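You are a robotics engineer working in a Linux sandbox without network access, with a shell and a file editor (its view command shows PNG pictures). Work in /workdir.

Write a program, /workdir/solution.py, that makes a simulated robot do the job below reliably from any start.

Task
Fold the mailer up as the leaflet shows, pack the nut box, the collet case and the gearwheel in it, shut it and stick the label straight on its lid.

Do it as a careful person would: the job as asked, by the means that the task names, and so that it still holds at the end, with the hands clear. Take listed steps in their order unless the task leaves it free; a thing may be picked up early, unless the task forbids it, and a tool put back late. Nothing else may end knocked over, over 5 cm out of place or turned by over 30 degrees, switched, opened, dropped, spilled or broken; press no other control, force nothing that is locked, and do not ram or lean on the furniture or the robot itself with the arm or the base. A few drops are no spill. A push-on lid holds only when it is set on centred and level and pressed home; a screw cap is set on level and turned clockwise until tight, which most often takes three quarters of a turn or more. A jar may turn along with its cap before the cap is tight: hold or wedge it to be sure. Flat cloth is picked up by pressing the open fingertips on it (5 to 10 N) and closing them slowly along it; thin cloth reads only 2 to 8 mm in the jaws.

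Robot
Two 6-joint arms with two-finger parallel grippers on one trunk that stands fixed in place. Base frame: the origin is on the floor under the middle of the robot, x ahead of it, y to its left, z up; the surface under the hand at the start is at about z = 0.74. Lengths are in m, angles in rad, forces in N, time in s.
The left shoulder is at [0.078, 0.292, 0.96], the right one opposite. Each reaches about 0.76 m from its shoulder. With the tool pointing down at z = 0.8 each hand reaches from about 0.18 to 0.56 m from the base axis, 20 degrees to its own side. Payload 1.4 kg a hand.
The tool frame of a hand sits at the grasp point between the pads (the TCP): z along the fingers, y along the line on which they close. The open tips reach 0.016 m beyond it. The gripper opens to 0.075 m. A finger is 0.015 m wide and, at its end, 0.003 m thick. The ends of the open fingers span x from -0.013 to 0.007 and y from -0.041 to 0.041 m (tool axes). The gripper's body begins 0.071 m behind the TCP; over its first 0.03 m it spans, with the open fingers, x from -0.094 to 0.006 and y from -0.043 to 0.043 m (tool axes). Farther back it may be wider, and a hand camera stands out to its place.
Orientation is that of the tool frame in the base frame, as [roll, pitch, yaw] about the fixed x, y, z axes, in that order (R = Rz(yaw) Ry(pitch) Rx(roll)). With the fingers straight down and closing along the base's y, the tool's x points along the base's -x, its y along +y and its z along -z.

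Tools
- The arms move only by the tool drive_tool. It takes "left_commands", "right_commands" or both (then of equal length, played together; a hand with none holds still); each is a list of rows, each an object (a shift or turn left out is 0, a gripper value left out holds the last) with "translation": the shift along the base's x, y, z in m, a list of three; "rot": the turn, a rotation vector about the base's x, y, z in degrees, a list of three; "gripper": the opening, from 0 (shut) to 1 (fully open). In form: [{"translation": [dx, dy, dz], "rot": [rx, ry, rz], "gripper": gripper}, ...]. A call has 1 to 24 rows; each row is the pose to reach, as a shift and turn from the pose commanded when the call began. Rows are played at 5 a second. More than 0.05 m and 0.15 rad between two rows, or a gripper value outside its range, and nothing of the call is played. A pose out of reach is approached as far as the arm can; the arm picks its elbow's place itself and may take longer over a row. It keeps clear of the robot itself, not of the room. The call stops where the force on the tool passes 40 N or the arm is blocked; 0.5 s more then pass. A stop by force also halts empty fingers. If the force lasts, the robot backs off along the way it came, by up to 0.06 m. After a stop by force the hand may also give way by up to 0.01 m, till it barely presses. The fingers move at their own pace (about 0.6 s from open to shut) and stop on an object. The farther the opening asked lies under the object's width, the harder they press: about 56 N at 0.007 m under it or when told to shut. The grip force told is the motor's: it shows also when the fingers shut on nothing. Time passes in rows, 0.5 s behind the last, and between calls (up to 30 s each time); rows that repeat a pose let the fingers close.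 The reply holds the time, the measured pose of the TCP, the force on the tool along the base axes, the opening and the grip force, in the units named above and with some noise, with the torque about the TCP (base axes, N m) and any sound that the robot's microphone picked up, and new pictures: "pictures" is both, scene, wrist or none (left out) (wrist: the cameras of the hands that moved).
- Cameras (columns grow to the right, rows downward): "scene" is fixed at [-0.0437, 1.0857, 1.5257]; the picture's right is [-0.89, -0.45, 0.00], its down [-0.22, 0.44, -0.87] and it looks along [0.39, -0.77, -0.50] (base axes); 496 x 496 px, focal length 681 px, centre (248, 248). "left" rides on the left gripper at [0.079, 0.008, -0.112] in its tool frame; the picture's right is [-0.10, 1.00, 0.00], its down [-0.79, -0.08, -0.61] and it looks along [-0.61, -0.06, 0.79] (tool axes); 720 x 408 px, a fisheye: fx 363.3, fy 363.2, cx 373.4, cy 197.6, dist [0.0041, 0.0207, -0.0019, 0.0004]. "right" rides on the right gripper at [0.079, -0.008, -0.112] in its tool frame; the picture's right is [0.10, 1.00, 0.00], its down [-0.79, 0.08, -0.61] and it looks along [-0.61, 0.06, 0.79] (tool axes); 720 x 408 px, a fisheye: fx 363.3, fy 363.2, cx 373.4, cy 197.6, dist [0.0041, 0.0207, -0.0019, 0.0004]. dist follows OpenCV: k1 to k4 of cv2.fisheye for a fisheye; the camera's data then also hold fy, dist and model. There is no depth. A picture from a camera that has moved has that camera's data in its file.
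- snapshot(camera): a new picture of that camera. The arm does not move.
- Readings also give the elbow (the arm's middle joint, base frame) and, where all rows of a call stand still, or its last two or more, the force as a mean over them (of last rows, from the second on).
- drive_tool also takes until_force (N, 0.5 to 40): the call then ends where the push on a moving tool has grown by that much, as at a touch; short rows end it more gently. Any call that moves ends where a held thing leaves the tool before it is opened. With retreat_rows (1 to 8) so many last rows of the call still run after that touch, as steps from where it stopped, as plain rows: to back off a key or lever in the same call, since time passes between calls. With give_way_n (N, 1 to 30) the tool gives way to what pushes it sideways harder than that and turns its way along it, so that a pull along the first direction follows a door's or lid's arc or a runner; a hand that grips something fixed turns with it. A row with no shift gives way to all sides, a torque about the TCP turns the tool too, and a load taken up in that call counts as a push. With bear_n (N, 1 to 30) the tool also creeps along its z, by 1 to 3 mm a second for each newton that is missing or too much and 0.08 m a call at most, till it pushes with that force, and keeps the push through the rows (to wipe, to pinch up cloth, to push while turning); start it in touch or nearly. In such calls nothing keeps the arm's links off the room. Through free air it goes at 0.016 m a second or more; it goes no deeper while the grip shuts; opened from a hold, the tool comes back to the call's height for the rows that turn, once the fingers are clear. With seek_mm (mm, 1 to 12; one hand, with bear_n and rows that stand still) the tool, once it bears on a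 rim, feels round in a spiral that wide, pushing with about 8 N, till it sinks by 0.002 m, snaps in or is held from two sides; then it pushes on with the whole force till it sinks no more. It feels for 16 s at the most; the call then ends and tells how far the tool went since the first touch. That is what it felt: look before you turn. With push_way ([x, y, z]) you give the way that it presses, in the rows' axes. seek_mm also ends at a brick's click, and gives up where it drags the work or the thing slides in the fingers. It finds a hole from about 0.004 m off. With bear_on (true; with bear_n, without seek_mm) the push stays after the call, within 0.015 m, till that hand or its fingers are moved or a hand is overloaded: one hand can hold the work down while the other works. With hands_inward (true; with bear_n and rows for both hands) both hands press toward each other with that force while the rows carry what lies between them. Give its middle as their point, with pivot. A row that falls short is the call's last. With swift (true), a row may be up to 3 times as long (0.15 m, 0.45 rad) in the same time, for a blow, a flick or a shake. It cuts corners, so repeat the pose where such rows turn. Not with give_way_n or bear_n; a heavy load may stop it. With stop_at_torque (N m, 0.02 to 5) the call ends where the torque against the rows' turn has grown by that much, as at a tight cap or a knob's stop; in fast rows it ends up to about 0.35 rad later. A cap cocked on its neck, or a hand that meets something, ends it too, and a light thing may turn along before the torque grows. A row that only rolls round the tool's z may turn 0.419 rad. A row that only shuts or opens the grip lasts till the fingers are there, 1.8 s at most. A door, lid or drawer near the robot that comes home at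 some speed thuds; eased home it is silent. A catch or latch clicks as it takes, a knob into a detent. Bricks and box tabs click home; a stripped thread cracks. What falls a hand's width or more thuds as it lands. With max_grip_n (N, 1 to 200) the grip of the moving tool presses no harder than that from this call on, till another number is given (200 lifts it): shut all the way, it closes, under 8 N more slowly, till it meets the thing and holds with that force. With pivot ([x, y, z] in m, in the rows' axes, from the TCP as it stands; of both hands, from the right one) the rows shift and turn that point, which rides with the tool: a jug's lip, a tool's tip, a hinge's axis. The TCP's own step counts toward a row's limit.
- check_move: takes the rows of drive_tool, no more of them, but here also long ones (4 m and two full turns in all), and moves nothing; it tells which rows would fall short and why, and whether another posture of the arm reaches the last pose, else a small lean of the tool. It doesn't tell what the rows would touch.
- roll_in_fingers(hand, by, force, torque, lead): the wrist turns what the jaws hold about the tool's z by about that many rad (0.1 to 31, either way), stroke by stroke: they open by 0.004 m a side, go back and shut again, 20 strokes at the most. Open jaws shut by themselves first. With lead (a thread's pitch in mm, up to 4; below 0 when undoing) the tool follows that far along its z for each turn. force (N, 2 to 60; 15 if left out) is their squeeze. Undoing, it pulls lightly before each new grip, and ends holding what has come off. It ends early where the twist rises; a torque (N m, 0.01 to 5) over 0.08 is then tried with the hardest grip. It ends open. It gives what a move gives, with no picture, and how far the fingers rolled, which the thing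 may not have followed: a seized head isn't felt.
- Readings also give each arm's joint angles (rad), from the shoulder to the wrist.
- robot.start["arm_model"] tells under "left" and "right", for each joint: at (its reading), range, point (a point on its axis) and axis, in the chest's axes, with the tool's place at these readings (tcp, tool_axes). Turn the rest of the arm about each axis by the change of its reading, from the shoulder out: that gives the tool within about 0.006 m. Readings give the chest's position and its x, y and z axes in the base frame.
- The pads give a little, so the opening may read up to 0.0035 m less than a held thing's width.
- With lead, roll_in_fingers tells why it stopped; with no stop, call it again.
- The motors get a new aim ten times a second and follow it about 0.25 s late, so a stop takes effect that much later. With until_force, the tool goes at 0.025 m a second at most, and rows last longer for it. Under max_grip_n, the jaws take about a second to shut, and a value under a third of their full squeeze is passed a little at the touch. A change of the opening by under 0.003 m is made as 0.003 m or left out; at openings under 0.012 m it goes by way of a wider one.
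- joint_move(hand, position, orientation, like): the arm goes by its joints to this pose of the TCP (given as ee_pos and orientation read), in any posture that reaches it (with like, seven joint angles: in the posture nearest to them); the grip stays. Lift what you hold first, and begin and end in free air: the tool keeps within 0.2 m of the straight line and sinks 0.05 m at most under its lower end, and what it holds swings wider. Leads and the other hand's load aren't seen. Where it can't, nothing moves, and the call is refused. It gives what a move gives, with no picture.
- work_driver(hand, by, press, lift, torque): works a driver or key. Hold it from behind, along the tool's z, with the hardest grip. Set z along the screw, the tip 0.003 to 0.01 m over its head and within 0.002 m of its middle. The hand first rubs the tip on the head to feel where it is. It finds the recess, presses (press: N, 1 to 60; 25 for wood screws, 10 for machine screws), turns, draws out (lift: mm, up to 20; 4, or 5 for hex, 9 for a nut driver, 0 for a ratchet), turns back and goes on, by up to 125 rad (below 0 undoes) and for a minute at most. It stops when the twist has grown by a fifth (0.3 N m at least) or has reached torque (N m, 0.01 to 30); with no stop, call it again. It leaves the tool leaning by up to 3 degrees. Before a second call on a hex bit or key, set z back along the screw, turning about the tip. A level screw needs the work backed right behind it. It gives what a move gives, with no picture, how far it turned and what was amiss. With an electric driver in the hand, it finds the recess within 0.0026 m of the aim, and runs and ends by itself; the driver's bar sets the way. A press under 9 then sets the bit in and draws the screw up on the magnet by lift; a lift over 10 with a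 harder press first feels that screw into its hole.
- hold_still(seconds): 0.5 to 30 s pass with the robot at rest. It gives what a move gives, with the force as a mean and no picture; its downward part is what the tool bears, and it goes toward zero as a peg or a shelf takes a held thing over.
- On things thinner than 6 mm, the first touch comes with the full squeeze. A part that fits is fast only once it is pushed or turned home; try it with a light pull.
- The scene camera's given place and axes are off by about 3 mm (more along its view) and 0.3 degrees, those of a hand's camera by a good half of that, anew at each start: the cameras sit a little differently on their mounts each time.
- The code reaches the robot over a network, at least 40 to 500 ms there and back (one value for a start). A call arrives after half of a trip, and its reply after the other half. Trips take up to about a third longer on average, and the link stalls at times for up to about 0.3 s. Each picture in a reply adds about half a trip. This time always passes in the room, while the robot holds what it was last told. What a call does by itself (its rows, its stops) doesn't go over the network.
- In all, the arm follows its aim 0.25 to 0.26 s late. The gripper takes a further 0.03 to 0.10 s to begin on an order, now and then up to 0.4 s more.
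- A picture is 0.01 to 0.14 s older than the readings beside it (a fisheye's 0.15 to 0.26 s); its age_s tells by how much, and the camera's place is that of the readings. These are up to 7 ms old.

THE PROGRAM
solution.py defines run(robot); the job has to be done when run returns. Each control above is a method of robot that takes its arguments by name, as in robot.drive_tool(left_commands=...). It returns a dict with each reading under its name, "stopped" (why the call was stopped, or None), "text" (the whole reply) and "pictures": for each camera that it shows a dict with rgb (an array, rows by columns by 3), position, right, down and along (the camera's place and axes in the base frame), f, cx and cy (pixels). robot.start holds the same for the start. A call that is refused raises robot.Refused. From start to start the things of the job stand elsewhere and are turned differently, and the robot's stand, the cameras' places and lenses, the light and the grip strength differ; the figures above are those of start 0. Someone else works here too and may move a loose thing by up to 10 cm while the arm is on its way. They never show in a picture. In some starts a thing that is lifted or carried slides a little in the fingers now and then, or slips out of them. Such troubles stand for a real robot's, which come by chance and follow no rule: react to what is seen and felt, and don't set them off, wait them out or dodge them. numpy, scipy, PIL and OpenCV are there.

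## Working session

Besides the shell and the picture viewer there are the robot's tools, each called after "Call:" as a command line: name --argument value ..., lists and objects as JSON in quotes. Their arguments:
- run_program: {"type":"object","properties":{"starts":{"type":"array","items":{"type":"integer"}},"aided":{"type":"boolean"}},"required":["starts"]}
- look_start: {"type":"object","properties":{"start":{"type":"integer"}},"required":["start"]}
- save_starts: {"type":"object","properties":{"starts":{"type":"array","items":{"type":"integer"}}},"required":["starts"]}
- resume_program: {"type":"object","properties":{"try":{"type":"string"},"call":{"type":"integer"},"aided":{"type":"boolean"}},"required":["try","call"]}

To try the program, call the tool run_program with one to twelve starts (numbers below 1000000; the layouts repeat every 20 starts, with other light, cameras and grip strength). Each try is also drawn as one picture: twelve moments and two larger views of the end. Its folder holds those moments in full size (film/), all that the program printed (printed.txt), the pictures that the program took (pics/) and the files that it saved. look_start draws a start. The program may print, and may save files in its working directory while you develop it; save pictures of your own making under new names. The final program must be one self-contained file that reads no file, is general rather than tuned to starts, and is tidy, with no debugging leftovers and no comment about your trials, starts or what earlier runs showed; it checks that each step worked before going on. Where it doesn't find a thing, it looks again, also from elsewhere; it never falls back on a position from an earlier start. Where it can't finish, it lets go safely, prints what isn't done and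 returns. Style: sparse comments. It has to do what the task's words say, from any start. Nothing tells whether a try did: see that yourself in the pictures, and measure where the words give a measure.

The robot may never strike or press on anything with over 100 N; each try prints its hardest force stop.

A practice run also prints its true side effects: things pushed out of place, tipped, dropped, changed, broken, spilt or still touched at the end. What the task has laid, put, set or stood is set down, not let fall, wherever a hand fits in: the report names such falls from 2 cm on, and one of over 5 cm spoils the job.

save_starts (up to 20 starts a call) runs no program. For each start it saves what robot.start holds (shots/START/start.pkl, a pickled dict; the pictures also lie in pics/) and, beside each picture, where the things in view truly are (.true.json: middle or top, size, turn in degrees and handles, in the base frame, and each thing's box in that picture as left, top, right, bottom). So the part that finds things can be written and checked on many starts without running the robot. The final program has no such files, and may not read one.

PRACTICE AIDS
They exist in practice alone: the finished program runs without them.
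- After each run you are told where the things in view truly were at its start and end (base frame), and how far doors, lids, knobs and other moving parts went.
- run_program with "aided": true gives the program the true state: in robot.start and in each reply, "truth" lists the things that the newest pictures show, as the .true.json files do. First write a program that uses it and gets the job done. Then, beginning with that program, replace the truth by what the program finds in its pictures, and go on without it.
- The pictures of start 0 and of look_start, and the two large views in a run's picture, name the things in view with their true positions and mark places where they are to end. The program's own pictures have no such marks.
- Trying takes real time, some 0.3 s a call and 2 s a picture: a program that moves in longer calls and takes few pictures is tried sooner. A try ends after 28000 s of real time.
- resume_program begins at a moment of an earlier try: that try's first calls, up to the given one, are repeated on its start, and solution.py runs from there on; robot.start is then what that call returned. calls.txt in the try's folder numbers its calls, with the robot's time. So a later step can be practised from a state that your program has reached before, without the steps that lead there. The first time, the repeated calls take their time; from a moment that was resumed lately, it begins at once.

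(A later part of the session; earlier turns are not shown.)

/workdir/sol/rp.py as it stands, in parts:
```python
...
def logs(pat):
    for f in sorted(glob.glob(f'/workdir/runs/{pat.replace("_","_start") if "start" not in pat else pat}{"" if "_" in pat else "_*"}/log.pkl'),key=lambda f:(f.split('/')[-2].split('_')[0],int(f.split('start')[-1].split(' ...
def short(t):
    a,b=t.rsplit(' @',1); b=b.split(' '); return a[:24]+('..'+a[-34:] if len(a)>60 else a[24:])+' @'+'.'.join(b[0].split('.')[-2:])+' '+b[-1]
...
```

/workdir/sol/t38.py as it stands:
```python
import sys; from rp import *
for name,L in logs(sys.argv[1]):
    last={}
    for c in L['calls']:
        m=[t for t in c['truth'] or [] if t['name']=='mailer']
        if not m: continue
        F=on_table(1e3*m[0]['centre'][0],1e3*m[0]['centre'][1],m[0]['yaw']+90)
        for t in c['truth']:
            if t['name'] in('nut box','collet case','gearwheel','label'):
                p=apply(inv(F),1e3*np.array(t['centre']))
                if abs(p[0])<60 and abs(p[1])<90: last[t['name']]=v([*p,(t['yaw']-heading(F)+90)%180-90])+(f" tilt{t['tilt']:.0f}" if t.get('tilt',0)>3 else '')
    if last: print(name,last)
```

```bash
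cd /workdir/sol; cat p4.py
```

```text
# ---------------------------------------------------------------- the job

SIZES = {'gearwheel': (39, 39), 'nut box': (56, 36), 'collet case': (60, 38)}
BERTHS = {'nut box': (26, 0), 'collet case': (-25, 0), 'gearwheel': (22, 17)}
LID_TOP = 68
LABEL_GRIP = np.array([-29, -19, 0])
SLIDE_POINTS = [(x, 128, 0) for x in (-85, -68, 68, 85)] + [(x, 218, 0) for x in (-30, 30)]


def room_map():
    """Distance from the flat blank and from the patches where the left hand comes down beside it."""
    taken = PANEL_MAP >= 0
    taken[300 - 50:300 + 5, 300:300 + 245] = taken[300 - 105:300 + 105, 300:300 + 150] = True
    return cv2.distanceTransform(np.uint8(~taken), cv2.DIST_L2, 5)


ROOM = room_map()


def jaws(name, yaw):
    """The width of an item between the fingers, and the opening with which they come down."""
    width = SIZES[name][yaw % 180 == 0]
    return width, min(width + 24, 75)


def side_folds(name, outer, rolled):
    """A side's three hinges when its outer wall is raised and the inner one is rolled over by these angles."""
    top = np.interp(rolled, [0, 50, 120, 150, 180], [0, 4, 25, 50, 90])
    return {name + ' outer': outer, name + ' top': top, name + ' inner': rolled - top}


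class Job(Hands):
    def __init__(self, robot):
        super().__init__(robot)
        self.start, self.packed, self.label = robot.start, [], 'on the dispenser'
        self.width = self.nudges = 0
        self.taken_at, self.shut = None, False

    def steps(self):
        """Each step as (what it is, test that it is done, action, most actions)."""
        at_least = lambda hinge, angle: lambda: self.folds[hinge] >= angle
        yield 'finding the things', self.knows_bench, self.survey, 3
        yield 'clearing the bench for the blank', lambda: not self.in_the_way(), self.clear_bench, 7
        yield 'raising the front wall', at_least('front', 70), self.raise_front, 10
        yield 'raising the back wall', at_least('back', 70), self.raise_back, 10
        for arm in (self.right, self.left):
            for wall in ('back', 'front'):
                ear = f'{arm.name} {wall} ear'
                yield f'folding the {ear} in', at_least(ear, 68), partial(self.fold_ear, arm, wall), 5
            yield (f'folding the {arm.name} side', lambda: arm.name + ' outer' in self.latched,
                   partial(self.fold_side, arm), 18)
        for name in BERTHS:
            yield f'packing the {name}', lambda: name in self.packed, partial(self.pack, name), 6
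        yield 'folding the flap', at_least('flap', 57), self.fold_flap, 4
        for arm in self.arms:
            yield f'folding the {arm.name} wing', at_least(arm.name + ' wing', 80), partial(self.fold_wing, arm), 4
        yield 'shutting the lid', lambda: self.shut, self.shut_lid, 4
        yield 'sticking the label on', lambda: self.label == 'stuck', self.stick_label, 5
        yield 'pressing the lid home', lambda: self.shut, self.shut_lid, 3

    def achieve(self, done, action, most):
        self.failures = 0
        for _ in range(most):
            if done():
                return True
            try:
                action()
            except Trouble:
                self.failures += 1
                self.start_afresh()
        return done()

    def start_afresh(self):
        self.put_back()
        self.back_off()
        self.eye.unsettle(10, 5, 4)
        for arm in [self.left] if self.label == 'in the hand' else [self.right, self.left]:
            try:
                self.stand_by(arm.other)
                if self.knows_bench():
                    self.look(arm, first=1)
            except Trouble:
                self.back_off()

    # Finding things and making room

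    def knows_bench(self):
        return self.bench is not None and len(self.loose) + len(self.packed) == len(ITEMS)

    def note_things(self, view):
        for name in ITEMS:
            found = None if name in self.packed else find_thing(view, name, TABLE, partial(self.may_lie, name))
            if found is not None:
                self.loose[name] = found
        if view.arm is self.right:
            found = find_thing(view, 'label', TABLE + LABEL_HEIGHT, lambda p: -400 < p[1] - self.frame[1, 3] < -80)
            if found is not None:
                self.bench = on_table(*found[:2, 3])

    def may_lie(self, name, point):
        """On the bench; the pale collets in their case are not the gearwheel."""
        case = self.loose.get('collet case') if name == 'gearwheel' else None
        return (150 < point[0] < 640 and -100 < point[1] - self.frame[1, 3] < 750
                and (case is None or math.dist(case[:2, 3], point[:2]) > 30))

    def survey(self):
        """Find the blank, the items and the label, and learn from the pictures how the arms truly stand."""
        for arm in (self.right, self.left):
            view = self.snap(arm)
            if arm.opening > 70:
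                self.eye.check_mount(view)
            if self.see(view, flat=True):
                self.note_things(view)
        for arm in (self.right, self.left):
            self.stand_by(arm.other)
            for x, y, z, yaw, pitch in ((-60, 150, 220, -10, 10), (-30, 120, 150, 70, 15), (-70, 40, 110, 20, 15)):
                centre = np.clip(self.frame[:2, 3], (340, -200), (440, 100))
                G = pose([*centre + (x, arm.side * y), TABLE + z], pitched(-arm.side * yaw, pitch))
                if self.tightness(arm, [G], 0, self.blocks()) <= 0:
                    self.travel(arm, G, hold=2)
                    view = self.snap(arm)
                    if self.see(view, flat=True):
                        self.note_things(view)
        self.stand_by(self.left)
        for y in (-200, -320, -100):
            if self.bench is None:
                self.travel(self.right, pose([320, self.frame[1, 3] + y, 1000], pitched(0, 25)), hold=2)
                self.note_things(self.snap(self.right))
        self.stand_by(self.right)
        for name in ITEMS:
            if name not in self.loose:
                self.find_item(name)

    def find_item(self, name):
        """Look where it was last seen, then all over the left half of the bench."""
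        last = self.loose.pop(name, None)
        spots = [] if last is None else [(last[:3, 3], 220)]
        spots += [([x, self.frame[1, 3] + y, TABLE], 330) for x in (300, 420) for y in (280, 460, 130)]
        spots += [(self.frame[:3, 3], 260)]
        for point, distance in spots:
            view = self.look_at(self.left, point, distance)
            if view is not None:
                self.note_things(view)
            if name in self.loose:
                return self.loose[name]
        raise Trouble(f'the {name} is not to be seen')

    def spot(self, stage):
        """Where the mailer has to stand, between the robot's body, the wall, the dispenser and the leaflet."""
        x, y = self.bench[:2, 3]
        ahead, aside = {'front': ((346, 370, 388, 438), (222, 222, 222, 212)),
                        'back': ((304, 304, 315, 360), (227, 227, 235, 235)),
                        'right': ((358, 372, 380, 380), (305, 265, 245, 235)),
                        'left': ((356, 370, 375, 380), (138, 156, 215, 235)),
                        'lid': ((376, 383, 383, 383), (165, 210, 220, 235))}[stage]
        depths = 460, 510, 560, 610
        return on_table(np.interp(x, depths, ahead), y + np.interp(x, depths, aside))

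    def room_for(self, name, T):
        """How far an item at this pose stays from everywhere the blank is going to be."""
        stops = [self.frame] + [self.spot(stage) for stage in ('front', 'back', 'right', 'left')]
        frames = [between(a, b, u) for a, b in zip(stops, stops[1:]) for u in np.linspace(0, 1, 6)]
        P = np.vstack([apply(inv(frame) @ T, SHAPES[name]) for frame in frames])
        return ROOM[tuple(np.clip(P[:, :2] + 300, 0, 599).astype(int).T)].min()

    def in_the_way(self):
        return sorted((name for name, T in self.loose.items() if self.room_for(name, T) < 12),
                      key=lambda name: -self.loose[name][1, 3])

    def clear_bench(self):
        name = self.in_the_way()[0]
        self.stand_by(self.right)
        self.find_item(name)
        self.park(name)

    def grasp_pose(self, T, yaw, pitch):
        R = pitched(heading(T) + yaw, pitch)
        tip = T[:3, 3] + rz(heading(T) + yaw) @ [7 * sin(pitch), 0, 2 + 7 * sin(abs(pitch))]
        return pose(tip - R @ TIP, R)

    def can_grasp(self, name, T, yaw, pitch):
        G = self.grasp_pose(T, yaw, pitch)
        return self.tightness(self.left, [G, back(G, 0, 45)], jaws(name, yaw)[1], self.blocks(6, ('table', name))) <= 0

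    def grasps(self, name, T, pitches, yaws=(0, 180)):
        """The turns and pitches with which the left hand can take an item at this pose."""
        yaws = sorted(range(0, 360, 20) if name == 'gearwheel' else yaws, key=lambda a: -cos(heading(T) + a + 55))
        return ((yaw, pitch) for pitch in pitches for yaw in yaws if self.can_grasp(name, T, yaw, pitch))

    def pick(self, name, yaw, pitch):
        arm, T = self.left, self.loose[name]
        self.travel(arm, back(self.grasp_pose(T, yaw, pitch), 0, 45), jaws(name, yaw)[1], hold=2, max_grip_n=20)
        again = find_thing(self.snap(arm), name, TABLE, partial(self.may_lie, name))
        if again is None:
            raise Trouble(f'the {name} is no longer there')
        again = min(again, again @ pose(ZERO, rz(180)), key=lambda found: gap(found, T)[1])
        if max(gap(again, T)) > 15:
            raise Trouble(f'the {name} has been moved')
        G = self.grasp_pose(again, yaw, pitch)
        self.go(arm, [back(G, 0, 25), G], hold=2, step=8)
        self.go(arm, opening=0, hold=6)
        self.width = jaws(name, yaw)[0]
        self.check_grip(name)
        self.taken_at = G
        self.go(arm, back(G, 0, 35), step=12)
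        self.check_grip(name)

    def check_grip(self, name):
        if not (14 if name == 'gearwheel' else self.width - 7) < self.left.opening < self.width + 4:
            raise Trouble(f'the {name} is not in the fingers')

    def set_down(self, G):
        arm = self.left
        self.travel(arm, back(G, 0, 35), None, step=20)
        self.go(arm, G, hold=2, step=8)
        self.go(arm, opening=max(arm.opening, self.width) + 16, hold=3)
        self.taken_at = None
        self.go(arm, back(G, 0, 50))

    def put_back(self):
        """An item that is still in the fingers goes back to where it came from."""
        arm, G, self.taken_at = self.left, self.taken_at, None
        if G is not None and arm.opening > 12:
            with suppress(Trouble):
                self.go(arm, back(arm.goal, 0, max(0, TABLE + 110 - arm.goal[2, 3])), [ZERO], step=12)
                self.set_down(G)

    def park(self, name):
        """Put an item on the nearest free spot, turned so that it can be packed from there."""
        T = self.loose[name]
        x, y = self.bench[:2, 3]
        spots = [on_table(a, b, turn) for a in np.arange(max(x + BENCH_EDGE + 50, 250), x - 75, 25)
                 for b in np.arange(y + 440, y + 730, 20) for turn in (-70, -40)]
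        others = [other[:3, 3] for key, other in self.loose.items() if key != name]
        spots = [S for S in spots if cdist([S[:3, 3]], others or [ZERO]).min() > 75
                 and (self.latched or self.room_for(name, S) > 25)]
        spots.sort(key=lambda S: gap(S, T)[0])
        pitches = 15, 0, 30, -15
        yaw, pitch = next(chain(self.grasps(name, T, pitches), self.grasps(name, T, pitches, (90, 270)), [(None, 0)]))
        turn = 0 if yaw is None or name == 'gearwheel' else yaw % 180
        target = next((S for S in spots if self.can_grasp(name, S, 0, 35) and self.can_grasp(name, S, turn, pitch)), None)
        if target is None or yaw is None:
            raise Trouble(f'there is no room to move the {name}')
        self.pick(name, yaw, pitch)
        self.set_down(self.grasp_pose(target, turn, pitch))
        self.loose[name] = target
        self.find_item(name)

    # Moving the mailer

    def bring_to(self, stage):
        spot = self.spot(stage)
        low, high = (-8, -10, -5), (8, 12, 5)
        if stage == 'front' and not self.failures:
            low, high = ((-4, -45, -12), (60, 45, 12)) if spot[0, 3] < 410 else ((-4, -30, -5), (15, 15, 12))
        for slack in (1.3, 1, 1, 1.3, 2):
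            off = inv(spot) @ self.frame
            off = np.array([off[0, 3], off[1, 3], heading(off)]) / slack
            if (low < off).all() and (off < high).all():
                return
            self.release()
            if self.folds['front'] < 55:
                arm = self.slide(spot @ pose([6, 0, 0]))
            else:
                arm = self.left if self.folds['right inner'] > 15 and not self.latched else self.right
                self.stand_by(arm.other)
                self.hold_front(arm, spot)
                self.release()
            self.look(arm)
        raise Trouble('the mailer cannot be brought to its place')

    def slide(self, spot):
        """Take the flat blank lightly between the fingertips of both hands and slide it."""
        def G(arm, frame, point, out=0, up=0):
            pitch = np.interp(apply(frame, point)[0], [280, 520], [0, 26])
            edge = Edge(self, arm, (point[0], 0), arm.side * 90, abs(point[1]), pitch)
            return frame @ inv(self.frame) @ edge.at(0, 10, 56, 0, out, up + level[arm])

        def both(stations, squeeze, down, **options):
            line = stations[-1][0][:3, :3] @ (points[self.right] - points[self.left])
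            self.body.move({arm: ([G(arm, frame, points[arm], *rest) for frame, *rest in stations],
                                  arm.side * squeeze * line / np.linalg.norm(line) - down * UP, None)
                            for arm in self.arms}, **options)

        for arm in self.arms:
            self.stand_by(arm)
        blocks, here, choices, level = self.blocks(8, ('table', 'mailer')), self.frame, [], dict.fromkeys(self.arms, 0)
        for share in (1, 0.7, 0.4):
            end = between(here, spot, share)
            rated = [[(max(self.tightness(arm, [G(arm, frame, point, 8) for frame in (here, end)], 56, blocks),
                           self.bench[0, 3] + BENCH_EDGE + 20 - apply(here, point)[0]), point)
                      for point in np.array(SLIDE_POINTS) * [1, arm.side, 1]] for arm in self.arms]
            choices += [(max(a, b, 0) + abs(p[0] - q[0]) / 30 + (p[1] - q[1]) / 100 - 10 * share, end, p, q)
                        for a, p in rated[0] for b, q in rated[1] if abs(p[0] - q[0]) < 0.35 * (p[1] - q[1])]
        _, spot, *points = min(choices, key=lambda choice: choice[0])
        points = dict(zip(self.arms, points))
        for arm in self.arms:
            self.travel(arm, G(arm, here, points[arm], 9, 35), 56, hold=0, max_grip_n=40)
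        both([(here, 8, 6)], 0, 0, hold=1)
        both([(here, 8)], 0, 4, hold=1, step=1)
        level = {arm: -np.clip(arm.lag()[2], -7, 7) for arm in self.arms}
< truncated lines 304-511 >
... self.folds[name + ' inner'] + self.folds[name + ' top']
        slanting = [wall for wall in ('back', 'front') if self.folds[wall] < (80 if inner < 8 or outer >= 36 else 68)]
        if slanting and self.nudges < 2 + (outer >= 36) + self.failures:
            self.nudges += 1
            for wall in slanting:
                self.stand_wall(arm, wall)
        elif inner < 8:
            self.eye.expect(name + ' inner', 20, 12)
            self.pry(arm, (-33, s * 153.5), s * 90, 64.6, 50, 8)
        elif inner < 84 and outer < 8:
            self.eye.expect(name + ' inner', 88, 28)
            self.eye.expect(name + ' top', 5, 2)
            self.swing(arm, (-25, s * 155.1), 63, inner + 1, 170, lambda a: np.interp(a, [90, 150], [25, 10]), 1.2, 18, 6)
        elif outer < 8:
            self.eye.expect(name + ' outer', 20, 12)
            self.swing(arm, (-28, s * 83.2), 72.5, 1, 52, lambda a: 18, 2.5, 22, 2)
        elif outer < 36:
            self.eye.expect(name + ' outer', 50, 14)
            self.swing(arm, (-28, s * 83.2), 72.5, outer + 1, 92, lambda a: 25, 2.5, 24, 6)
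        else:
            self.eye.expect(name + ' outer', 55, 14)
            self.eye.expect(name + ' inner', 92, 10)
            self.eye.expect(name + ' top', 15, 12)
            self.roll_over(arm, outer, min(inner, 102))
            self.latch(arm)
        self.look(arm, name + ' outer', name + ' inner')

    def roll_over(self, arm, outer, rolled):
        """Straddle the side with the open fingers, stand it up and roll the inner wall down."""
        name, s = arm.name, arm.side

        def station(outer, rolled, roll=None, opening=None):
            T = unfold(pose(), side_folds(name, outer, rolled))
            inside, outside = apply(T[name + ' inner'], [8, s * 197, 0]), apply(T[name + ' outer'], [8, s * 131, 0])
            _, y, z = inside - [*outside[:2], min(outside[2], inside[2])]
            roll, opening = roll or math.degrees(math.atan2(z, abs(y))), opening or math.hypot(y, z)
            return self.place(arm, inside + 3 * abs(cos(outer + rolled)) * UP, rx(-s * roll) @ pitched(0, 33),
                              [-3, -s * opening / 2, 16]), opening

        G = station(outer, rolled, 37, 72)[0]
        self.travel(arm, back(G, 45, 20), 72, hold=0, max_grip_n=14)
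        self.go(arm, back(G, 12), hold=1)
        for stations, force in (([(outer, rolled, 37, 72), (outer + 5, rolled + 2)], (0, 0, -0.5)),
                                ([(70, rolled), (90, rolled)], (0, -s * 1.2, -0.5)),
                                ([(90, 130)], (0, -s * 0.7, -1)), ([(90, 150)], (0, 0, -0.5))):
            poses, openings = zip(*(station(*values) for values in stations))
            self.go(arm, [arm.goal, *poses], force, [arm.opening, *openings], hold=2, step=5, turn=5)
            if np.linalg.norm(self.lag(arm)) > 18 or arm.opening > openings[-1] + 9:
                raise Trouble('the inner wall does not go down')

    def latch(self, arm):
        """Press the ridge with the gripper's rail, the wall just enclosed by the fingers, till its tab clicks home."""
        s, clicks = arm.side, self.body.clicks
        G = lambda z, y=82, pitch=42: self.place(arm, [-24, s * y, z], pitched(0, pitch), RAIL)
        self.go(arm, self.place(arm, [4, s * 76, 40], pitched(0, 38), [4, 0, 16]), ZERO, 30, hold=1)
        self.go(arm, G(79, 80), hold=1, step=6)
        self.go(arm, G(71), -4 * UP, 21, step=1, hold=1)
        if arm.opening > 30:
            raise Trouble('the wall is not between the fingers')
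        for opening in (9.9, 9 if self.failures % 2 == 0 else 11):
            self.go(arm, G(70), (2, 0, -13), 18, hold=4, max_grip_n=200)
            self.go(arm, opening=opening, hold=5)
            for force in (22, 25, 28, 31):
                if self.body.clicks == clicks and arm.load < 31:
                    self.go(arm, G(70), (force / 5, 0, -force), hold=4)
                    self.go(arm, [G(70, pitch=46), G(70)], hold=2, turn=0.7)  # rocking frees the pads' friction
            if self.body.clicks > clicks:
                self.latched += [f'{arm.name} {part}' for part in ('outer', 'top', 'inner')]
                for hinge in ('front', 'back', arm.name + ' front ear', arm.name + ' back ear'):
                    self.eye.expect(hinge, 89, 1.5)
                self.go(arm, opening=15, hold=5)
                break
        self.go(arm, G(76), ZERO, hold=3)
        self.go(arm, opening=30, hold=3, max_grip_n=20)
        self.go(arm, [G(100), back(G(110), 40)])
        if self.body.clicks == clicks:
            raise Trouble('the tab does not click home')

    # Packing, shutting and labelling

    def pack(self, name):
        arm, (y, floor) = self.left, BERTHS[name]
        self.release()
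        self.bring_to('lid')
        self.stand_by(self.right)
        T = self.find_item(name)
        if self.is_inside(T[:3, 3]):
            return self.count_packed(name)
        grasp = next(self.grasps(name, T, [35]), None)
        if grasp is None:
            return self.park(name)
        self.pick(name, *grasp)
        G = lambda x, z: self.tip_at(arm, x, y, z, 0, 35, y / 5)
        self.travel(arm, self.tip_at(arm, -25, 150, 125, 0, 35), None, hold=0, step=25)
        self.go(arm, [G(-10, 110), G(2, 85)], step=25)
        self.check_grip(name)
        self.go(arm, [G(8, 60), G(8, floor + 14), G(8, floor + 4)], hold=2, step=12)
        self.check_grip(name)
        if self.lag(arm)[2] < -26:
            raise Trouble(f'the {name} does not go down')
        held = arm.opening
        self.go(arm, opening=held + 13, hold=3)
        if arm.opening < held + 4:
            raise Trouble('the fingers have no room to open')
        self.count_packed(name)
        self.go(arm, [G(8, 60), G(2, 85), G(-10, 110)], step=25)
        view = self.look_at(arm, self.frame[:3, 3], 240)
        if view is not None:
            find_thing(view, name, TABLE + CARD + floor, self.is_inside)
        self.look(arm)

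    def is_inside(self, point):
        return (np.abs(apply(inv(self.frame), point)[:2]) < (45, 70)).all()

    def count_packed(self, name):
        self.packed.append(name)
        self.taken_at = None
        del self.loose[name]

    def fold_flap(self):
        """Crease the flap only so far that it still springs against the front wall: that keeps the lid shut."""
        self.bring_to('lid')
        arm, clamp = self.right, self.tip_at(self.left, 50, 61, 112, -90, 64)
        self.release()
        self.travel(self.left, back(clamp, 85), 50, hold=0, max_grip_n=24)
        self.go(self.left, clamp, hold=2, step=15)
        self.pinch(self.left, 24)
        self.go(self.left, clamp, -8 * UP, hold=3)
        self.take_hold(self.left, (50, 61))

        def path(angle, gap=0):
            yaw = np.interp(angle, [0, 90], [5, 25])
            R = leaning(arm.side, yaw, yaw, np.interp(angle, [0, 60, 110, 150], [30, 26, 36, 52]))
            return self.touch(arm, 'flap', np.interp(angle, [0, 40, 90], [257.5, 263.5, 265.5]), 0, R,
                              {'flap': angle, 'lid': 1}, gap)

        start = self.folds['flap']
        self.expect(flap=(66, 20), lid=(2, 5), left_wing=(0, 5))
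        self.fold_in(arm, path, start, 121, 1.8, 4, (0, 0, 40), (-80, -30, 0), braced=True)
        self.release()
        self.look(arm, 'flap', 'lid', first=1)

    def fold_wing(self, arm):
        wing, s = arm.name + ' wing', arm.side
        self.release()
        self.stand_by(arm)
        self.hold_front(arm.other, self.spot('lid'))
        self.look(arm, 'lid', wing)

        def path(angle, gap=0):
            toward = np.interp(angle, [0, 60, 100, 145], [88, 82, 65, 45])
            R = leaning(s, toward - np.interp(angle, [0, 80], [30, 75]), toward, np.interp(angle, [0, 70, 130], [48, 60, 66]))
            folds = {wing: angle, 'lid': np.interp(angle, [0, 20, 90, 130], [self.folds['lid'], 4, 3, -2])}
            return self.touch(arm, wing, np.interp(angle, [0, 60], [158.5, 147.5]), s * 109.5, R, folds, gap)

        start = self.folds[wing]
        self.eye.expect(wing, 92, 30)
        self.expect(lid=(1, 4))
        self.fold_in(arm, path, start, 155, 2.2, 6, (0, s * 60, 30), (-30, s * 60, 30))
        self.look(arm, wing)

    def shut_lid(self):
        self.release()
        if self.folds['lid'] < 20:
            self.bring_to('lid')
        self.stand_by(self.right)
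        tucked = self.folds['lid'] > 64 and self.folds['flap'] > 85
        if tucked:
            self.travel(self.left, self.tip_at(self.left, -30, 0, 125, -28, 30), max_grip_n=20)
        else:
            self.tuck(self.left, self.right)
        self.expect(lid=(82, 20), flap=(90, 12))
        self.press_lid(self.left, -35, 0, 10, 6, -28)
        self.look(self.right, 'lid', first=1)
        self.shut = self.folds['lid'] > 76

    def tuck(self, arm, guide):
        """One hand draws the lid down by its ridge while the other guides the flap behind the front wall."""
        start, flap = self.folds['lid'], min(self.folds['flap'], 95)

        def ridge(lid, up=0):
            yaw = np.interp(lid, [10, 40], [35, 56])
            point = apply(unfold(pose(), {'back': 89, 'lid': lid})['lid'], [217, 18, 0]) + up * UP
            return self.place(arm, point, leaning(1, yaw, yaw, np.interp(lid, [0, 30, 50, 70], [66, 64, 62, 60])), [4, 0, -6])

        def nose(lid, angle, gap=0):
            R = leaning(-1, 62, 62, np.interp(lid + angle, [125, 165], [54, 60]))
            return self.touch(guide, 'flap', np.interp(lid, [50, 64], [261.5, 249.5]), -24, R, {'lid': lid, 'flap': angle}, gap)

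        self.expect(lid=(50, 25), flap=(80, 15))
        self.travel(arm, ridge(start, 35), hold=0, max_grip_n=20)
        self.go(arm, ridge(start, 15), hold=1)
        angles = [start] + [a for a in (3, 6, 10, 15, 20, 25, 30, 35, 40, 46) if a > start]
        self.go(arm, [ridge(a) for a in angles], [(3.1 - a / 55) * np.array([-sin(18), 0, -cos(18)]) for a in angles],
                step=4, hold=1)
        self.folds['lid'] = 46
        G = nose(46, flap, 10)[0]
        self.travel(guide, self.shifted(G, -30, -50, 20), hold=0, max_grip_n=20)
        self.go(guide, G, hold=1)
        for stations in ([(46, a) for a in np.linspace(flap, 119, 6)], [(50, 118), (54, 116), (58, 114), (62, 112), (66, 111)]):
            poses, ways = zip(*(nose(*station) for station in stations))
            pushes = [(0.7 + (angle - flap) / 27) * way for (_, angle), way in zip(stations, ways)]
            self.body.move({arm: self.plan(arm, [ridge(lid) for lid, _ in stations], [(-1.1, 0, -1.8)]),
                            guide: self.plan(guide, list(poses), pushes)}, step=3, hold=2)
        self.go(guide, self.shifted(guide.goal, -40, -50, 20), [ZERO])
        self.go(arm, [ridge(72), ridge(78)], -3 * UP, step=4, hold=1)
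        self.go(arm, ridge(78, 15), [ZERO], hold=1)
        self.go(arm, self.tip_at(arm, -35, 0, 115, -28, 30))

    def press_lid(self, arm, x, y, force, seconds, yaw, stay=False):
        G = lambda z: self.tip_at(arm, x, y, LID_TOP + z, yaw, 30)
        self.go(arm, G(28))
        self.go(arm, G(0), -3 * UP, step=3, hold=1)
        if self.lag(arm)[2] < -9:
            raise Trouble('the lid does not go down')
        self.go(arm, G(0), -force * UP, hold=3)
        self.body.wait(seconds)
        if not stay:
            self.go(arm, G(35), [ZERO])

    def find_label(self, arm, point, height):
        """The label's pose near this point, with its length pointing away from the robot."""
        for nth in range(3):
            view = self.look_at(arm, [*point[:2], height], 230, nth)
            found = view and find_thing(view, 'label', height, lambda p: math.dist(p[:2], point[:2]) < 120)
            if found is not None:
                return pose(found[:3, 3], rz((heading(found) + 90) % 180 - 90))
        return None

    def stick_label(self):
        self.release()
        if self.label == 'on the dispenser':
            self.peel_label(self.right)
        if self.label == 'in the hand':
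            self.lay_label(self.right, self.left)
        self.smooth_label(self.left)

    def peel_label(self, arm):
        """Pinch the corner that stands out over the dispenser and draw the label off."""
        self.stand_by(arm.other)
        label = self.find_label(arm, self.bench[:3, 3], TABLE + LABEL_HEIGHT)
        if label is None:
            raise Trouble('the label is not to be seen')
        R = rz(65) @ ry(-72) @ rz(-90) @ DOWN
        grip = pose(LABEL_GRIP - R @ TIP, R)
        arm.contact = TIP
        self.travel(arm, back(label @ grip, 45), 30, max_grip_n=20)
        self.go(arm, label @ grip, hold=2, step=10)
        self.go(arm, opening=0, hold=5)
        self.label = 'in the hand'
        self.go(arm, [label @ pose(shift) @ grip for shift in ((-5, 0, 12), (-12, 0, 30), (-50, 0, 50))], step=4)

    def lay_label(self, arm, helper):
        """Hold the label over the lid, let the other hand press its free end down, then slip out from under it."""
        self.expect(lid=(90, 1.5))
        self.look(helper, first=1)
        R = rz(62) @ ry(-74) @ rz(-90) @ DOWN
        G = lambda z, x=0, y=0: self.place(arm, LABEL_GRIP + [x, y, LID_TOP + z], R)
        self.travel(arm, G(70, 20, -60), None, hold=0, step=20)
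        self.go(arm, G(55, 4, 2), hold=2, step=20)
        self.find_label(helper, self.frame[:3, 3], TABLE + LID_TOP + 37)
        self.go(arm, [G(35, 4, 2), G(20, 1.3, 0.7), G(8), G(4)], hold=1, step=3)
        self.travel(helper, self.tip_at(helper, 25, 10, LID_TOP + 45, -60, 30), hold=0)
        self.press_lid(helper, 25, 10, 7, 0.5, -60)
        self.press_lid(helper, -5, 12, 7, 0.5, -60, stay=True)
        self.go(arm, opening=12, hold=3)
        self.label = 'on the lid'
        self.go(arm, [G(10), G(10, -5, -40)], step=2)
        self.go(arm, G(60, -10, -80))
        self.go(helper, back(helper.goal, 0, 35), [ZERO])

    def smooth_label(self, arm):
        self.stand_by(arm.other)
        self.travel(arm, self.tip_at(arm, -32, -20, LID_TOP + 45, -45, 30), hold=0)
        for x, y in ((-32, -20), (-34, 14), (0, -15), (30, -18)):
            self.press_lid(arm, x, y, 7, 0.5, -45)
        self.expect(lid=(88, 6))
        self.look(arm, 'lid')
        if self.find_label(arm, self.frame[:3, 3], TABLE + LID_TOP) is None:
            raise Trouble('the label is not on the lid')
        self.label, self.shut = 'stuck', False

    def finish(self):
        self.back_off()
        for arm in self.arms:
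            self.stand_by(arm)


def run(robot):
    job = Job(robot)
    try:
        for what, done, action, most in job.steps():
            if not job.achieve(done, action, most):
                print(f'Not done: {what}, and all that follows.')
                break
        else:
            print('The mailer is folded, packed, shut and labelled.')
        job.finish()
    except Trouble as trouble:
        print('Stopped:', trouble)
```

```bash
cd /workdir/sol; export OMP_NUM_THREADS=1 OPENBLAS_NUM_THREADS=1; cat > t45.py <<'E'
import sys
from rp import *
for name,L in logs(sys.argv[1]):
    tr=[f"{a['step']}@{a['n']} {short(a['trouble'])}" for a in L['acts'] if a['trouble']]
    fx=[(e['n'],e['fixed']) for e in L['sees'] if e.get('fixed')]
    st=[(c['n'],c['stopped'][:30]) for c in L['calls'] if c['stopped']]
    print(name,'t%.0f'%L['calls'][-1]['t'],'acts',len(L['acts']),tr,'FIX',fx,'STOP',st)
E
python3 t45.py 121; cat wrap.py; python3 t38.py 121
```

```text
121_start22 t2200 acts 36 ['10@512 right hand out of reach,..ure; short by 0.0 m and 0.052 rad) @pack:1758.release:1043 n514'] FIX [] STOP [(341, 'stopped in row 8 (right hand):'), (343, 'stopped in row 4 (right hand):'), (499, 'stopped in row 3 (left hand): '), (502, 'stopped in row 2 (left hand): '), (504, 'stopped in row 1 (left hand): ')]
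121_start23 t1895 acts 31 [] FIX [] STOP [(296, 'stopped in row 10 (right hand)'), (436, 'stopped in row 2 (left hand): '), (438, 'stopped in row 3 (left hand): ')]
121_start24 t2115 acts 34 ['1@20 the nut box has been moved @park:1411.pick:1365 n24'] FIX [] STOP [(332, 'stopped in row 10 (right hand)'), (481, 'stopped in row 10 (left hand):'), (483, 'stopped in row 5 (left hand): '), (485, 'stopped in row 4 (left hand): ')]
121_start25 t2101 acts 33 ['9@448 stopped in row 8 (right .. (forearm on the other arm); the c @fold_side:1699.roll_over:1722 n454'] FIX [] STOP [(314, 'stopped in row 10 (right hand)'), (454, 'stopped in row 8 (right hand):'), (505, 'stopped in row 10 (left hand):')]
121_start26 t1972 acts 32 [] FIX [] STOP [(315, 'stopped in row 10 (right hand)'), (435, 'stopped in row 10 (left hand):')]
121_start8 t2146 acts 32 ['1@19 the gearwheel has been moved @park:1411.pick:1365 n23'] FIX [] STOP [(333, 'stopped in row 10 (right hand)'), (472, 'stopped in row 3 (left hand): '), (474, 'stopped in row 2 (left hand): '), (475, 'stopped in row 2 (left hand): ')]
121_start29 t1787 acts 31 [] FIX [] STOP [(309, 'stopped in row 10 (right hand)'), (449, 'stopped in row 10 (left hand):'), (452, 'stopped in row 2 (left hand): ')]
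121_start31 t1875 acts 32 [] FIX [] STOP [(311, 'stopped in row 7 (right hand):'), (453, 'stopped in row 10 (left hand):')]
121_start32 t1949 acts 32 [] FIX [] STOP [(340, 'stopped in row 10 (right hand)'), (343, 'stopped in row 3 (right hand):'), (480, 'stopped in row 6 (left hand): '), (483, 'stopped in row 2 (left hand): '), (484, 'stopped in row 1 (left hand): ')]
121_start35 t2258 acts 35 ['1@19 the collet case is no longer there @park:1411.pick:1362 n26', '6@335 the inner wall does not go down @fold_side:1699.roll_over:1724 n342', '10@523 right hand out of reach,..ure; short by 0.0 m and 0.052 rad) @pack:1758.release:1043 n525'] FIX [] STOP [(369, 'stopped in row 10 (right hand)'), (371, 'stopped in row 4 (right hand):'), (511, 'stopped in row 5 (left hand): '), (514, 'stopped in row 5 (left hand): ')]
121_start37 t1991 acts 34 ['10@498 the nut box is no longer there @pack:1767.pick:1362 n523'] FIX [] STOP [(340, 'stopped in row 6 (right hand):'), (487, 'stopped in row 3 (left hand): ')]
121_start38 t2091 acts 31 [] FIX [] STOP [(331, 'stopped in row 7 (right hand):'), (471, 'stopped in row 9 (left hand): ')]


# ================================================================ dev wrapper
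import pickle, sys, traceback, time
NAMES={'front wall':'front','back wall':'back','lid':'lid','tuck flap':'flap'}
for _w in('left','right'): NAMES.update({f'{_w} {a}':f'{_w} {b}' for a,b in(('front ear',)*2,('back ear',)*2,('outer wall','outer'),('wall top','top'),('inner wall','inner'),('lid wing','wing'))})
class Done(BaseException): pass
LOG=dict(calls=[],sees=[],acts=[],finds=[]); D=dict(n=0,t=0,truth=None,job=None,folds={})
ARMKEYS='q reading opening load command goal force torque contact cast in_step'.split()
def dump_job(job):
    import copy
    d={k:v for k,v in vars(job).items() if k not in('body','left','right','arms','eye','holder','start')}
    return copy.deepcopy(dict(job=d,holder=job.holder and job.holder.name,state=job.eye.state,doubt=job.eye.doubt,clicks=job.body.clicks,arms=[{k:getattr(a,k) for k in ARMKEYS} for a in job.arms]))
def load_job(job,s):
    import copy; s=copy.deepcopy(s)
    vars(job).update(s['job']); job.holder=s['holder'] and getattr(job,s['holder']); job.eye.state[:]=s['state']; job.eye.doubt=s['doubt']; job.body.clicks=s['clicks']
    for a,d in zip(job.arms,s['arms']): vars(a).update(d)
def stack():
    names=[]; f=sys._getframe(2)
    while f and f.f_code.co_name not in('achieve','run'):
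        if f.f_code.co_name not in('go','move','play','<lambda>','both','_call','_see','act','_find','<genexpr>'): names.append(f'{f.f_code.co_name}:{f.f_lineno}')
        f=f.f_back
    return names[::-1]
def tfolds(truth): return {NAMES[t['name'][7:]]:t['now'] for t in truth or [] if t['name'][7:] in NAMES and 'now' in t}
def tframe(truth,name='mailer'):
    m=[t for t in truth or [] if t['name']==name]
    return on_table(1e3*m[0]['centre'][0],1e3*m[0]['centre'][1],m[0]['yaw']+90*(name=='mailer')) if m else None
_real_call,_real_see,_real_find=Body.call,Hands.see,find_thing
def _call(body,tool,**k):
    if tool=='hold_still' and SCENE and k['seconds']>=2 and 'latch' not in ''.join(stack()): _call(body,'snapshot',camera='scene')
    if tool=='drive_tool' and any(w in ''.join(stack()[-2:]) for w in FILM): k['pictures']='scene'
    r=_real_call(body,tool,**k); D['n']+=1; D['t']=r.get('clock',D['t']); D['truth']=r.get('truth') if r.get('pictures') else None; job=D['job']
    LOG['calls'].append(dict(n=D['n'],t=D['t'],tool=tool,where=stack(),stopped=r.get('stopped'),heard=re.findall('heard.*',r['text']),truth=D['truth'],pic=bool(r.get('pictures')),frame=job.frame,moved=[h[0] for h in('left','right') if h+'_commands' in k],
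        arms={a.name[0]:dict(goal=a.goal,pose=a.pose(),contact=a.contact,force=a.force,felt=r.get(a.name+'_wrist_force'),opening=a.opening,grip=r.get(a.name+'_gripper_force'),q=a.q) for a in body.arms}))
    if D['t']>TMAX: raise Done
    return r
def _see(job,view,flat=False):
    before=dump_job(job); t=time.process_time(); ok=_real_see(job,view,flat); tf=tfolds(D['truth']); fixed=[]; folds=dict(job.folds)
    for h,v in tf.items():
        if FIX and abs(job.folds[h]-v)>FIX: job.eye.expect(h,v,2); fixed.append(h)
    job.folds=job.eye.folds
    LOG['sees'].append(dict(n=D['n'],t=D['t'],arm=view.arm.name,flat=flat,before=before,ok=ok,fit=getattr(job.eye,'fit',0),frame=job.frame,folds=folds,doubt=np.sqrt(np.diag(job.eye.doubt)),truth=D['truth'],tf=tf,TF=tframe(D['truth']),fixed=fixed,where=stack(),cpu=time.process_time()-t,state=job.eye.state.copy()))
    return ok
def _find(view,name,h,where):
    T=_real_find(view,name,h,where); LOG['finds'].append(dict(n=D['n'],arm=view.arm.name,name=name,h=h,T=T,true=tframe(D['truth'],name),where=stack(),job=dump_job(D['job']) if T is None or name=='label' else None)); return T
Body.call,Hands.see,find_thing=_call,_see,_find
def save(): pickle.dump(LOG,open('log.pkl','wb'))
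def begin(robot):
    global CP
    if CP: CP=min(CP,key=lambda c:abs(c['t']-robot.start['clock'])); print('from',CP['run'],CP['n'])
    start=CP['start'] if CP else {k:v for k,v in robot.start.items() if k not in('pictures','truth')}
    class R:
        def __getattr__(s,k): return start if k=='start' else getattr(robot,k)
    LOG['start']=start; job=D['job']=Job(R())
    if CP: load_job(job,CP['cp']); D['n']=CP['n']; D['t']=CP['t']
    return job
EXP={}
def run(robot):
    job=begin(robot); end='finished'
    if CP and CP['run'] in EXP:
        try: EXP[CP['run']](job)
        except Exception: print(traceback.format_exc()[-400:])
        LOG['end']='exp'; return save()
    try:
        for i,(what,done,action,most) in enumerate(job.steps()):
            if CP and i<CP['step']: continue
            if i>LAST: end='last'; break
            def act():
                e=dict(step=i,what=what,n=D['n'],t=D['t'],cp=dump_job(job),trouble=None); LOG['acts'].append(e); save()
                try: action()
                except (Trouble,robot.Refused) as x:
                    e['trouble']=str(x)[:150]+' @'+'.'.join(f'{f.name}:{f.lineno}' for f in traceback.extract_tb(x.__traceback__)[1:] if f.name not in('go','move','play'))+f' n{D["n"]}'
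                    if SCENE: job.body.call('snapshot',camera='scene')
                    raise
            if not job.achieve(done,act,most): end='NOT DONE '+what; break
        else: job.finish()
    except Done: end='time at '+what
    except Exception: end=traceback.format_exc()[-500:]
    LOG['end']=end; LOG['last']=dump_job(job); save()
    print(f'{end} t{D["t"]:.0f} troubles {sum(bool(a["trouble"]) for a in LOG["acts"])}')
121_start22 {'nut box': '(-5,26,11,1)', 'collet case': '(1,-26,11,-5)', 'gearwheel': '(-4,22,28,-85)', 'label': '(0,1,66,89)'}
121_start23 {'nut box': '(2,24,11,2)', 'collet case': '(5,-27,11,-4)', 'gearwheel': '(4,20,28,21)'}
121_start24 {'nut box': '(-1,25,11,1)', 'collet case': '(6,-25,11,-4)', 'gearwheel': '(1,20,28,-27)'}
121_start25 {'nut box': '(6,24,11,3)', 'collet case': '(2,-26,11,-3)', 'gearwheel': '(3,22,28,-82)'}
121_start26 {'nut box': '(3,28,11,1)', 'collet case': '(11,-27,11,-1)', 'gearwheel': '(1,21,28,40)', 'label': '(1,2,66,89)'}
121_start8 {'nut box': '(2,23,11,2)', 'collet case': '(1,-27,11,-4)', 'gearwheel': '(0,19,28,31)'}
121_start29 {'nut box': '(1,26,11,0)', 'collet case': '(7,-24,11,-3)', 'gearwheel': '(3,20,28,-80)', 'label': '(-2,4,66,87)'}
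121_start31 {'nut box': '(5,29,11,1)', 'collet case': '(3,-26,11,-3)', 'gearwheel': '(6,20,28,24)', 'label': '(0,4,66,88)'}
121_start32 {'nut box': '(3,24,11,2)', 'collet case': '(5,-27,11,-3)', 'gearwheel': '(5,21,28,75)'}
121_start35 {'nut box': '(-6,24,11,4)', 'collet case': '(-0,-26,11,-1)', 'gearwheel': '(-3,21,28,44)'}
121_start37 {'nut box': '(1,26,11,2)', 'collet case': '(8,-25,11,-3)', 'gearwheel': '(5,21,28,59)', 'label': '(-3,2,66,88)'}
121_start38 {'nut box': '(3,26,11,3)', 'collet case': '(2,-25,11,-3)', 'gearwheel': '(3,21,28,-43)'}
```

```bash
cd /workdir/sol; sed -n 302,513p p4.py
```

```text
        both([(here, 8)], 0, 4, hold=1, step=1)
        level = {arm: -np.clip(arm.lag()[2], -7, 7) for arm in self.arms}
        both([(here, 4), (here, 0)], 4.5, 3, hold=2, step=2)
        self.eye.expect_at(spot, 15, 6)
        both([(spot, 0)], 4.5, 2.5, hold=3, step=5, turn=1.5)
        both([(spot, 0)], 0, 0, hold=2)
        both([(spot, 8, 4), (spot, 12, 40)], 0, 0, step=10)
        self.frame = spot
        self.stand_by(self.left)
        return self.right

    def hold_front(self, arm, spot):
        """Pinch the front wall from the side, carry the mailer to this spot and hold it down there."""
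        def G(z):
            wall = pose([-51.5, 0, 0], ry(min(self.folds['front'], 90) - 90))
            return self.frame @ wall @ inv(self.frame) @ self.tip_at(arm, 0, arm.side * 45, z, -arm.side * 90, 48)

        if self.holds_at(arm, G(50)):
            return
        self.release()
        self.travel(arm, back(G(85), 20), 40, hold=0, max_grip_n=22)
        self.go(arm, [back(G(70), 10), G(50)], hold=2, step=15)
        self.pinch(arm, 22)
        self.frame = spot
        self.eye.expect_at(spot, 8, 4)
        self.go(arm, G(52), hold=3, step=10, turn=3)
        if np.linalg.norm(self.lag(arm)[:2]) > 3:
            self.go(arm, force=np.clip(0.2 * self.lag(arm), -2, 2) * [1, 1, 0], hold=3)
        self.go(arm, G(50), -(8 if len(self.latched) == 6 else 1) * UP, hold=3)
        self.take_hold(arm, (-51.5, arm.side * 45))

    # Front and back wall

    def raise_front(self):
        self.bring_to('front')
        arm, start, ear = self.right, self.folds['front'], self.folds['right front ear']
        if start < 5:
            self.press(self.left, 15, 10, -82, 42, roll=-16)
            self.pry(arm, (-78, -80), -90, 48, 32 if ear > 4 else 28, 7)  # lets the fingertip under the ear's edge
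            self.expect(front=(10, 7), right_front_ear=(9, 5))
            self.pry(arm, (-51.5, -108), 180, 62, 36, 6.5, 1.7, -4)
        else:
            self.press(self.left, 20, 68, -86, 40, roll=-8)
            if start > 45 and ear > 4:
                self.expect(front=(42, 10), right_front_ear=(1, 4))
                self.flatten_ear(arm, start)
            else:
                self.expect(front=(78, 28), left_front_ear=(-8, 8), right_front_ear=(-2, 12))
                self.push_front(arm, start)
        self.look(arm, 'front', first=1)

    def flatten_ear(self, arm, wall):
        """A creased ear props the front wall on the side panel, so it is pushed back."""
        def G(ear):
            T = unfold(pose(), {'front': wall, 'right front ear': ear})['right front ear']
            return self.place(arm, apply(T, [-70, -126, CARD]) + [3, 0, 0], pitched(90, 10), [4, 0, 16])

        self.travel(arm, back(G(45), 0, 55), hold=0, max_grip_n=20)
        self.go(arm, G(45), hold=1, step=15)
        self.go(arm, [G(20), G(-12)], (-5, 0, -1), hold=2, step=5)
        self.body.wait(4)
        self.go(arm, [G(30), back(G(30), 0, 55)], [ZERO])

    def push_front(self, arm, start):
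        edge, depth = Edge(self, arm, (-51.5, -48), 180, 65, 26), min(65 * sin(start), 22)
        G = lambda angle, out=0, up=0: edge.at(angle, 8, 60, depth, out, up)
        down = -2.5 * UP * (start < 12)
        self.travel(arm, G(start, 14, depth + 20), 60, hold=0, max_grip_n=40)
        self.go(arm, G(start, 12), down, hold=1, step=6)
        self.go(arm, G(start), edge.force(0, 3.5 + 2 * cos(start)) + down / 2, hold=2)
        angles = np.linspace(start, 78, int((78 - start) / 5) + 2)[1:]
        self.go(arm, [G(a) for a in angles], [edge.force(a / 2, 3.5 * cos(a) + 2.5, 1) for a in angles], hold=1)
        face = lambda angle, up=0: edge.at(angle, 8, 60, up=up, inset=13)
        self.overfold(arm, lambda a: (face(a), edge.way(min(a, 138) + 90)), [90, 110, 120, 132, 140, 147])
        self.go(arm, [face(a) for a in (110, 85, 68)], [ZERO], hold=2)
        self.go(arm, face(68, 70))

    def raise_back(self):
        self.bring_to('back')
        if self.folds['back'] >= 28:
            self.push_back()
        elif self.folds['right wing'] >= 7:
            self.lift_back()
        else:
            self.stand_by(self.right)
            self.press(self.left, 150, 18, -70, 32)
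            self.expect(right_wing=(14, 10))
            self.pry(self.right, (178, -72.5), -90, 55.5, 40, 8)
        self.look(self.right, 'back', 'lid', 'right wing')

    def lift_back(self):
        """Use the right wing as a handle to lift the lid and the back wall."""
        arm, start = self.right, min(self.folds['right wing'], 45)
        self.press(self.left, 150, 18, -70, 32)
        self.expect(right_wing=(10, 18))
        edge, depth = Edge(self, arm, (178, -72.5), -90, 55.5, 14), min(55.5 * sin(start) + 1.5, 25)
        self.travel(arm, edge.at(start, 12, 54, depth, 12, 35), 54, hold=0, max_grip_n=7)
        self.go(arm, edge.at(start, 12, 54, depth, 10, 5), hold=1)
        self.go(arm, edge.at(start, 12, 54, depth, 10), -3 * UP, hold=1, step=1.5)
        self.go(arm, edge.at(start, 12, 54, depth), edge.force(0, 5) - 2 * UP, hold=2)
        angles = np.linspace(start, 55, 9)[1:]
        self.go(arm, [edge.at(a, np.interp(a, [20, 55], [12, 35]), 54, np.interp(a, [30, 55], [depth, 20])) for a in angles],
                [edge.force(a / 2, np.interp(a, [10, 40], [5, 2]), 0.7) for a in angles], hold=1)
        openings = [54, 41, 28, 17, 6]
        self.go(arm, [edge.at(55, 35, opening, 20, up=1) for opening in openings], [ZERO], openings)
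        self.pinch(arm, 7)
        self.press(self.left, -3, 45, -90, 35, 18)
        self.expect(back=(38, 16), lid=(0, 4), right_back_ear=(0, 4), left_back_ear=(0, 4))

        def G(wall, wing, skew):
            along = np.array([-sin(skew), cos(skew), 0])
            T = unfold(pose(), {'back': wall, 'right wing': wing})['right wing']
            return self.place(arm, apply(T, [177, -116, 1.5]), T[:3, :3] @ np.c_[np.cross(UP, along), UP, along], [-3, 0, 8])

        angles = [2, 5, 8, 12, 16, 20, *range(25, 66, 5), *range(68, 89, 4)]
        self.go(arm, [G(a, np.interp(a, [0, 55, 88], [55, 42, 8]), np.interp(a, [0, 88], [-14, 44])) for a in angles],
                [(1 + a / 100) * np.array([-sin(a), 0, cos(a)]) for a in angles], hold=1)
        self.go(arm, G(88, -3, 44), hold=2, max_grip_n=20)
        self.body.wait(5)
        self.go(arm, [G(80, -3, 44), G(72, 0, 44), G(66, 3, 42)], [ZERO], hold=1)
        self.go(arm, opening=60, hold=2)
        self.go(arm, back(arm.goal, 50))

    def push_back(self):
        """Hook the flap's edge, draw the lid over and stroke down it to the back wall."""
        arm = self.right
        self.press(self.left, 0, 188, -90, 38, 20)
        x, _, z = apply(unfold(pose(), self.folds)['flap'], [273.5, 0, 1.5]) - [51.5, 0, 1.5]
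        start, reach = math.degrees(math.atan2(z, x)), math.hypot(x, z)
        self.expect(back=(80, 16), lid=(4, 6), flap=(2, 5), right_back_ear=(0, 5), left_back_ear=(0, 5))
        way = lambda a: np.array([cos(a), 0, sin(a)])

        def G(radius, angle, yaw=0, pitch=0, depth=0):
            return self.place(arm, [51.5, 5, 1.5] + radius * way(angle), pitched(yaw, pitch), [4, 0, 16 - depth])

        self.travel(arm, G(reach + 23, start + 5, 20, 30), hold=0, max_grip_n=20)
        self.go(arm, G(reach + 18, start, 20, np.interp(start, [40, 75], [34, 22]), 28), hold=1)
        angles = np.linspace(start, 100, 9)
        self.go(arm, [G(reach - (a - start) / 20, a, 20 - (a - start) / 4, np.interp(a, [40, 75, 100], [32, 20, 4]), 28)
                      for a in angles], [0.9 * way(a + 90) - np.interp(a, [50, 80], [1, 0]) * way(a) for a in angles], hold=1)
        stroke = (192, 110), (150, 108), (105, 112), (97, 125), (75, 122), (57, 120)
        self.go(arm, [G(*station) for station in stroke], [1.8 * way(210)], step=12, hold=1)
        self.overfold(arm, lambda a: (G(55, a), way(a + 90)), [125, 130, 136, 142])
        self.go(arm, [G(58, 115), G(65, 95), G(90, 80), G(130, 70, 0, 5), G(190, 66, 0, 15), G(250, 68, 10, 25)],
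                [ZERO], step=20)

    # Ears and sides

    def hold_for(self, arm):
        """The other hand holds the mailer down while this one works on its side."""
        self.bring_to(arm.name)
        if arm is self.right:
            return self.press(self.left, -8, 55, -90, 38, 20)
        G = lambda z: self.place(self.right, [-24, -80, z], pitched(0, 41), RAIL)
        if not self.holds_at(self.right, G(68)):
            self.release()
            self.travel(self.right, back(G(110), 40), 30, hold=0, max_grip_n=22)
            self.go(self.right, [G(100), G(74)], hold=1, step=15)
            self.go(self.right, G(69), -4 * UP, step=1)
            self.pinch(self.right, 22)
            self.right.torque = self.frame[:3, :3] @ [-700, 0, 0]
            self.go(self.right, G(68), (2, 0, -20), hold=5)
            self.take_hold(self.right, (-10, -80))

    def fold_ear(self, arm, wall):
        self.hold_for(arm)
        ear, end = f'{arm.name} {wall} ear', 1 if wall == 'back' else -1
        start, standing = self.folds[ear], self.folds[wall]
        self.eye.expect(ear, 80, 28)
        self.eye.expect(wall, standing, 1 if self.latched else 9)

        def path(angle, gap=0):
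            if wall == 'front':
                R = leaning(arm.side, np.interp(angle, [0, 60], [115, 92]), 87, 45)
            else:
                R = leaning(arm.side, *(np.interp(angle, [-8, 20, 50, 90, 120, 143], values) for values in (
                    [45, 28, 2, -35, -42, -60], [90, 80, 70, 55, 56, 50], [38, 50, 52, 52, 53, 48])))
            # The finger's friction draws the back wall upright as long as it slides downward.
            x = 51.5 + np.interp(angle, [45, 140], [33, 21] if wall == 'back' else [13, 17])
            folds = {ear: angle, wall: np.interp(angle, [0, 35], [standing, 90])}
            return self.touch(arm, ear, end * x, arm.side * 119, R, folds, gap)

        G = path(start, 10)[0]
        self.travel(arm, back(G, 40, 15), hold=0, max_grip_n=20)
        self.go(arm, G, hold=1, step=15)
        angles = [start] + [a for a in (10, 20, 30, 45, 60, 75, 90, 105, 120, 130, 143) if a > start + 3]
        self.go(arm, [path(a)[0] for a in angles], [path(a)[1] * (0.7 + a / 150) for a in angles], step=8, hold=1)
        self.body.wait(7)
        self.go(arm, [path(a)[0] for a in (120, 100, 80, 68)] + [path(64, 4)[0]], [ZERO], step=20)
        self.go(arm, back(arm.goal, 50, 30))
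        self.look(arm, ear, wall)

    def stand_wall(self, arm, wall):
        """Nudge a wall upright; the friction in its crease keeps it there."""
        end, start = 1 if wall == 'back' else -1, self.folds[wall]
        R = leaning(arm.side, 5, 90, 30) if wall == 'back' else leaning(arm.side, 100, 87, 40)
        spot = (arm.name + ' wing', 148, arm.side * 88) if wall == 'back' else (wall, -83.5, arm.side * 70)
        G = lambda angle, gap=0: self.touch(arm, *spot, R, {wall: angle}, gap)[0]
        beside = self.shifted(G(start, 12), 0, arm.side * 50, 10)
        self.travel(arm, beside, hold=0)
        self.go(arm, G(start, 12), hold=1)
        self.go(arm, [G(start), G(94)], (-1.5 * end, 0, 0), hold=3, step=6)
        self.go(arm, [G(start, 12), beside], [ZERO])
        self.eye.expect(wall, 82, 8)

    def fold_side(self, arm):
        """One action toward a latched side: crease the inner wall, then the outer one, then roll it over."""
        self.hold_for(arm)
        name, s = arm.name, arm.side
        outer, inner = self.folds[name + ' outer'], self.folds[name + ' inner'] + self.folds[name + ' top']
        slanting = [wall for wall in ('back', 'front') if self.folds[wall] < (80 if inner < 8 or outer >= 36 else 68)]
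        if slanting and self.nudges < 2 + (outer >= 36) + self.failures:
```

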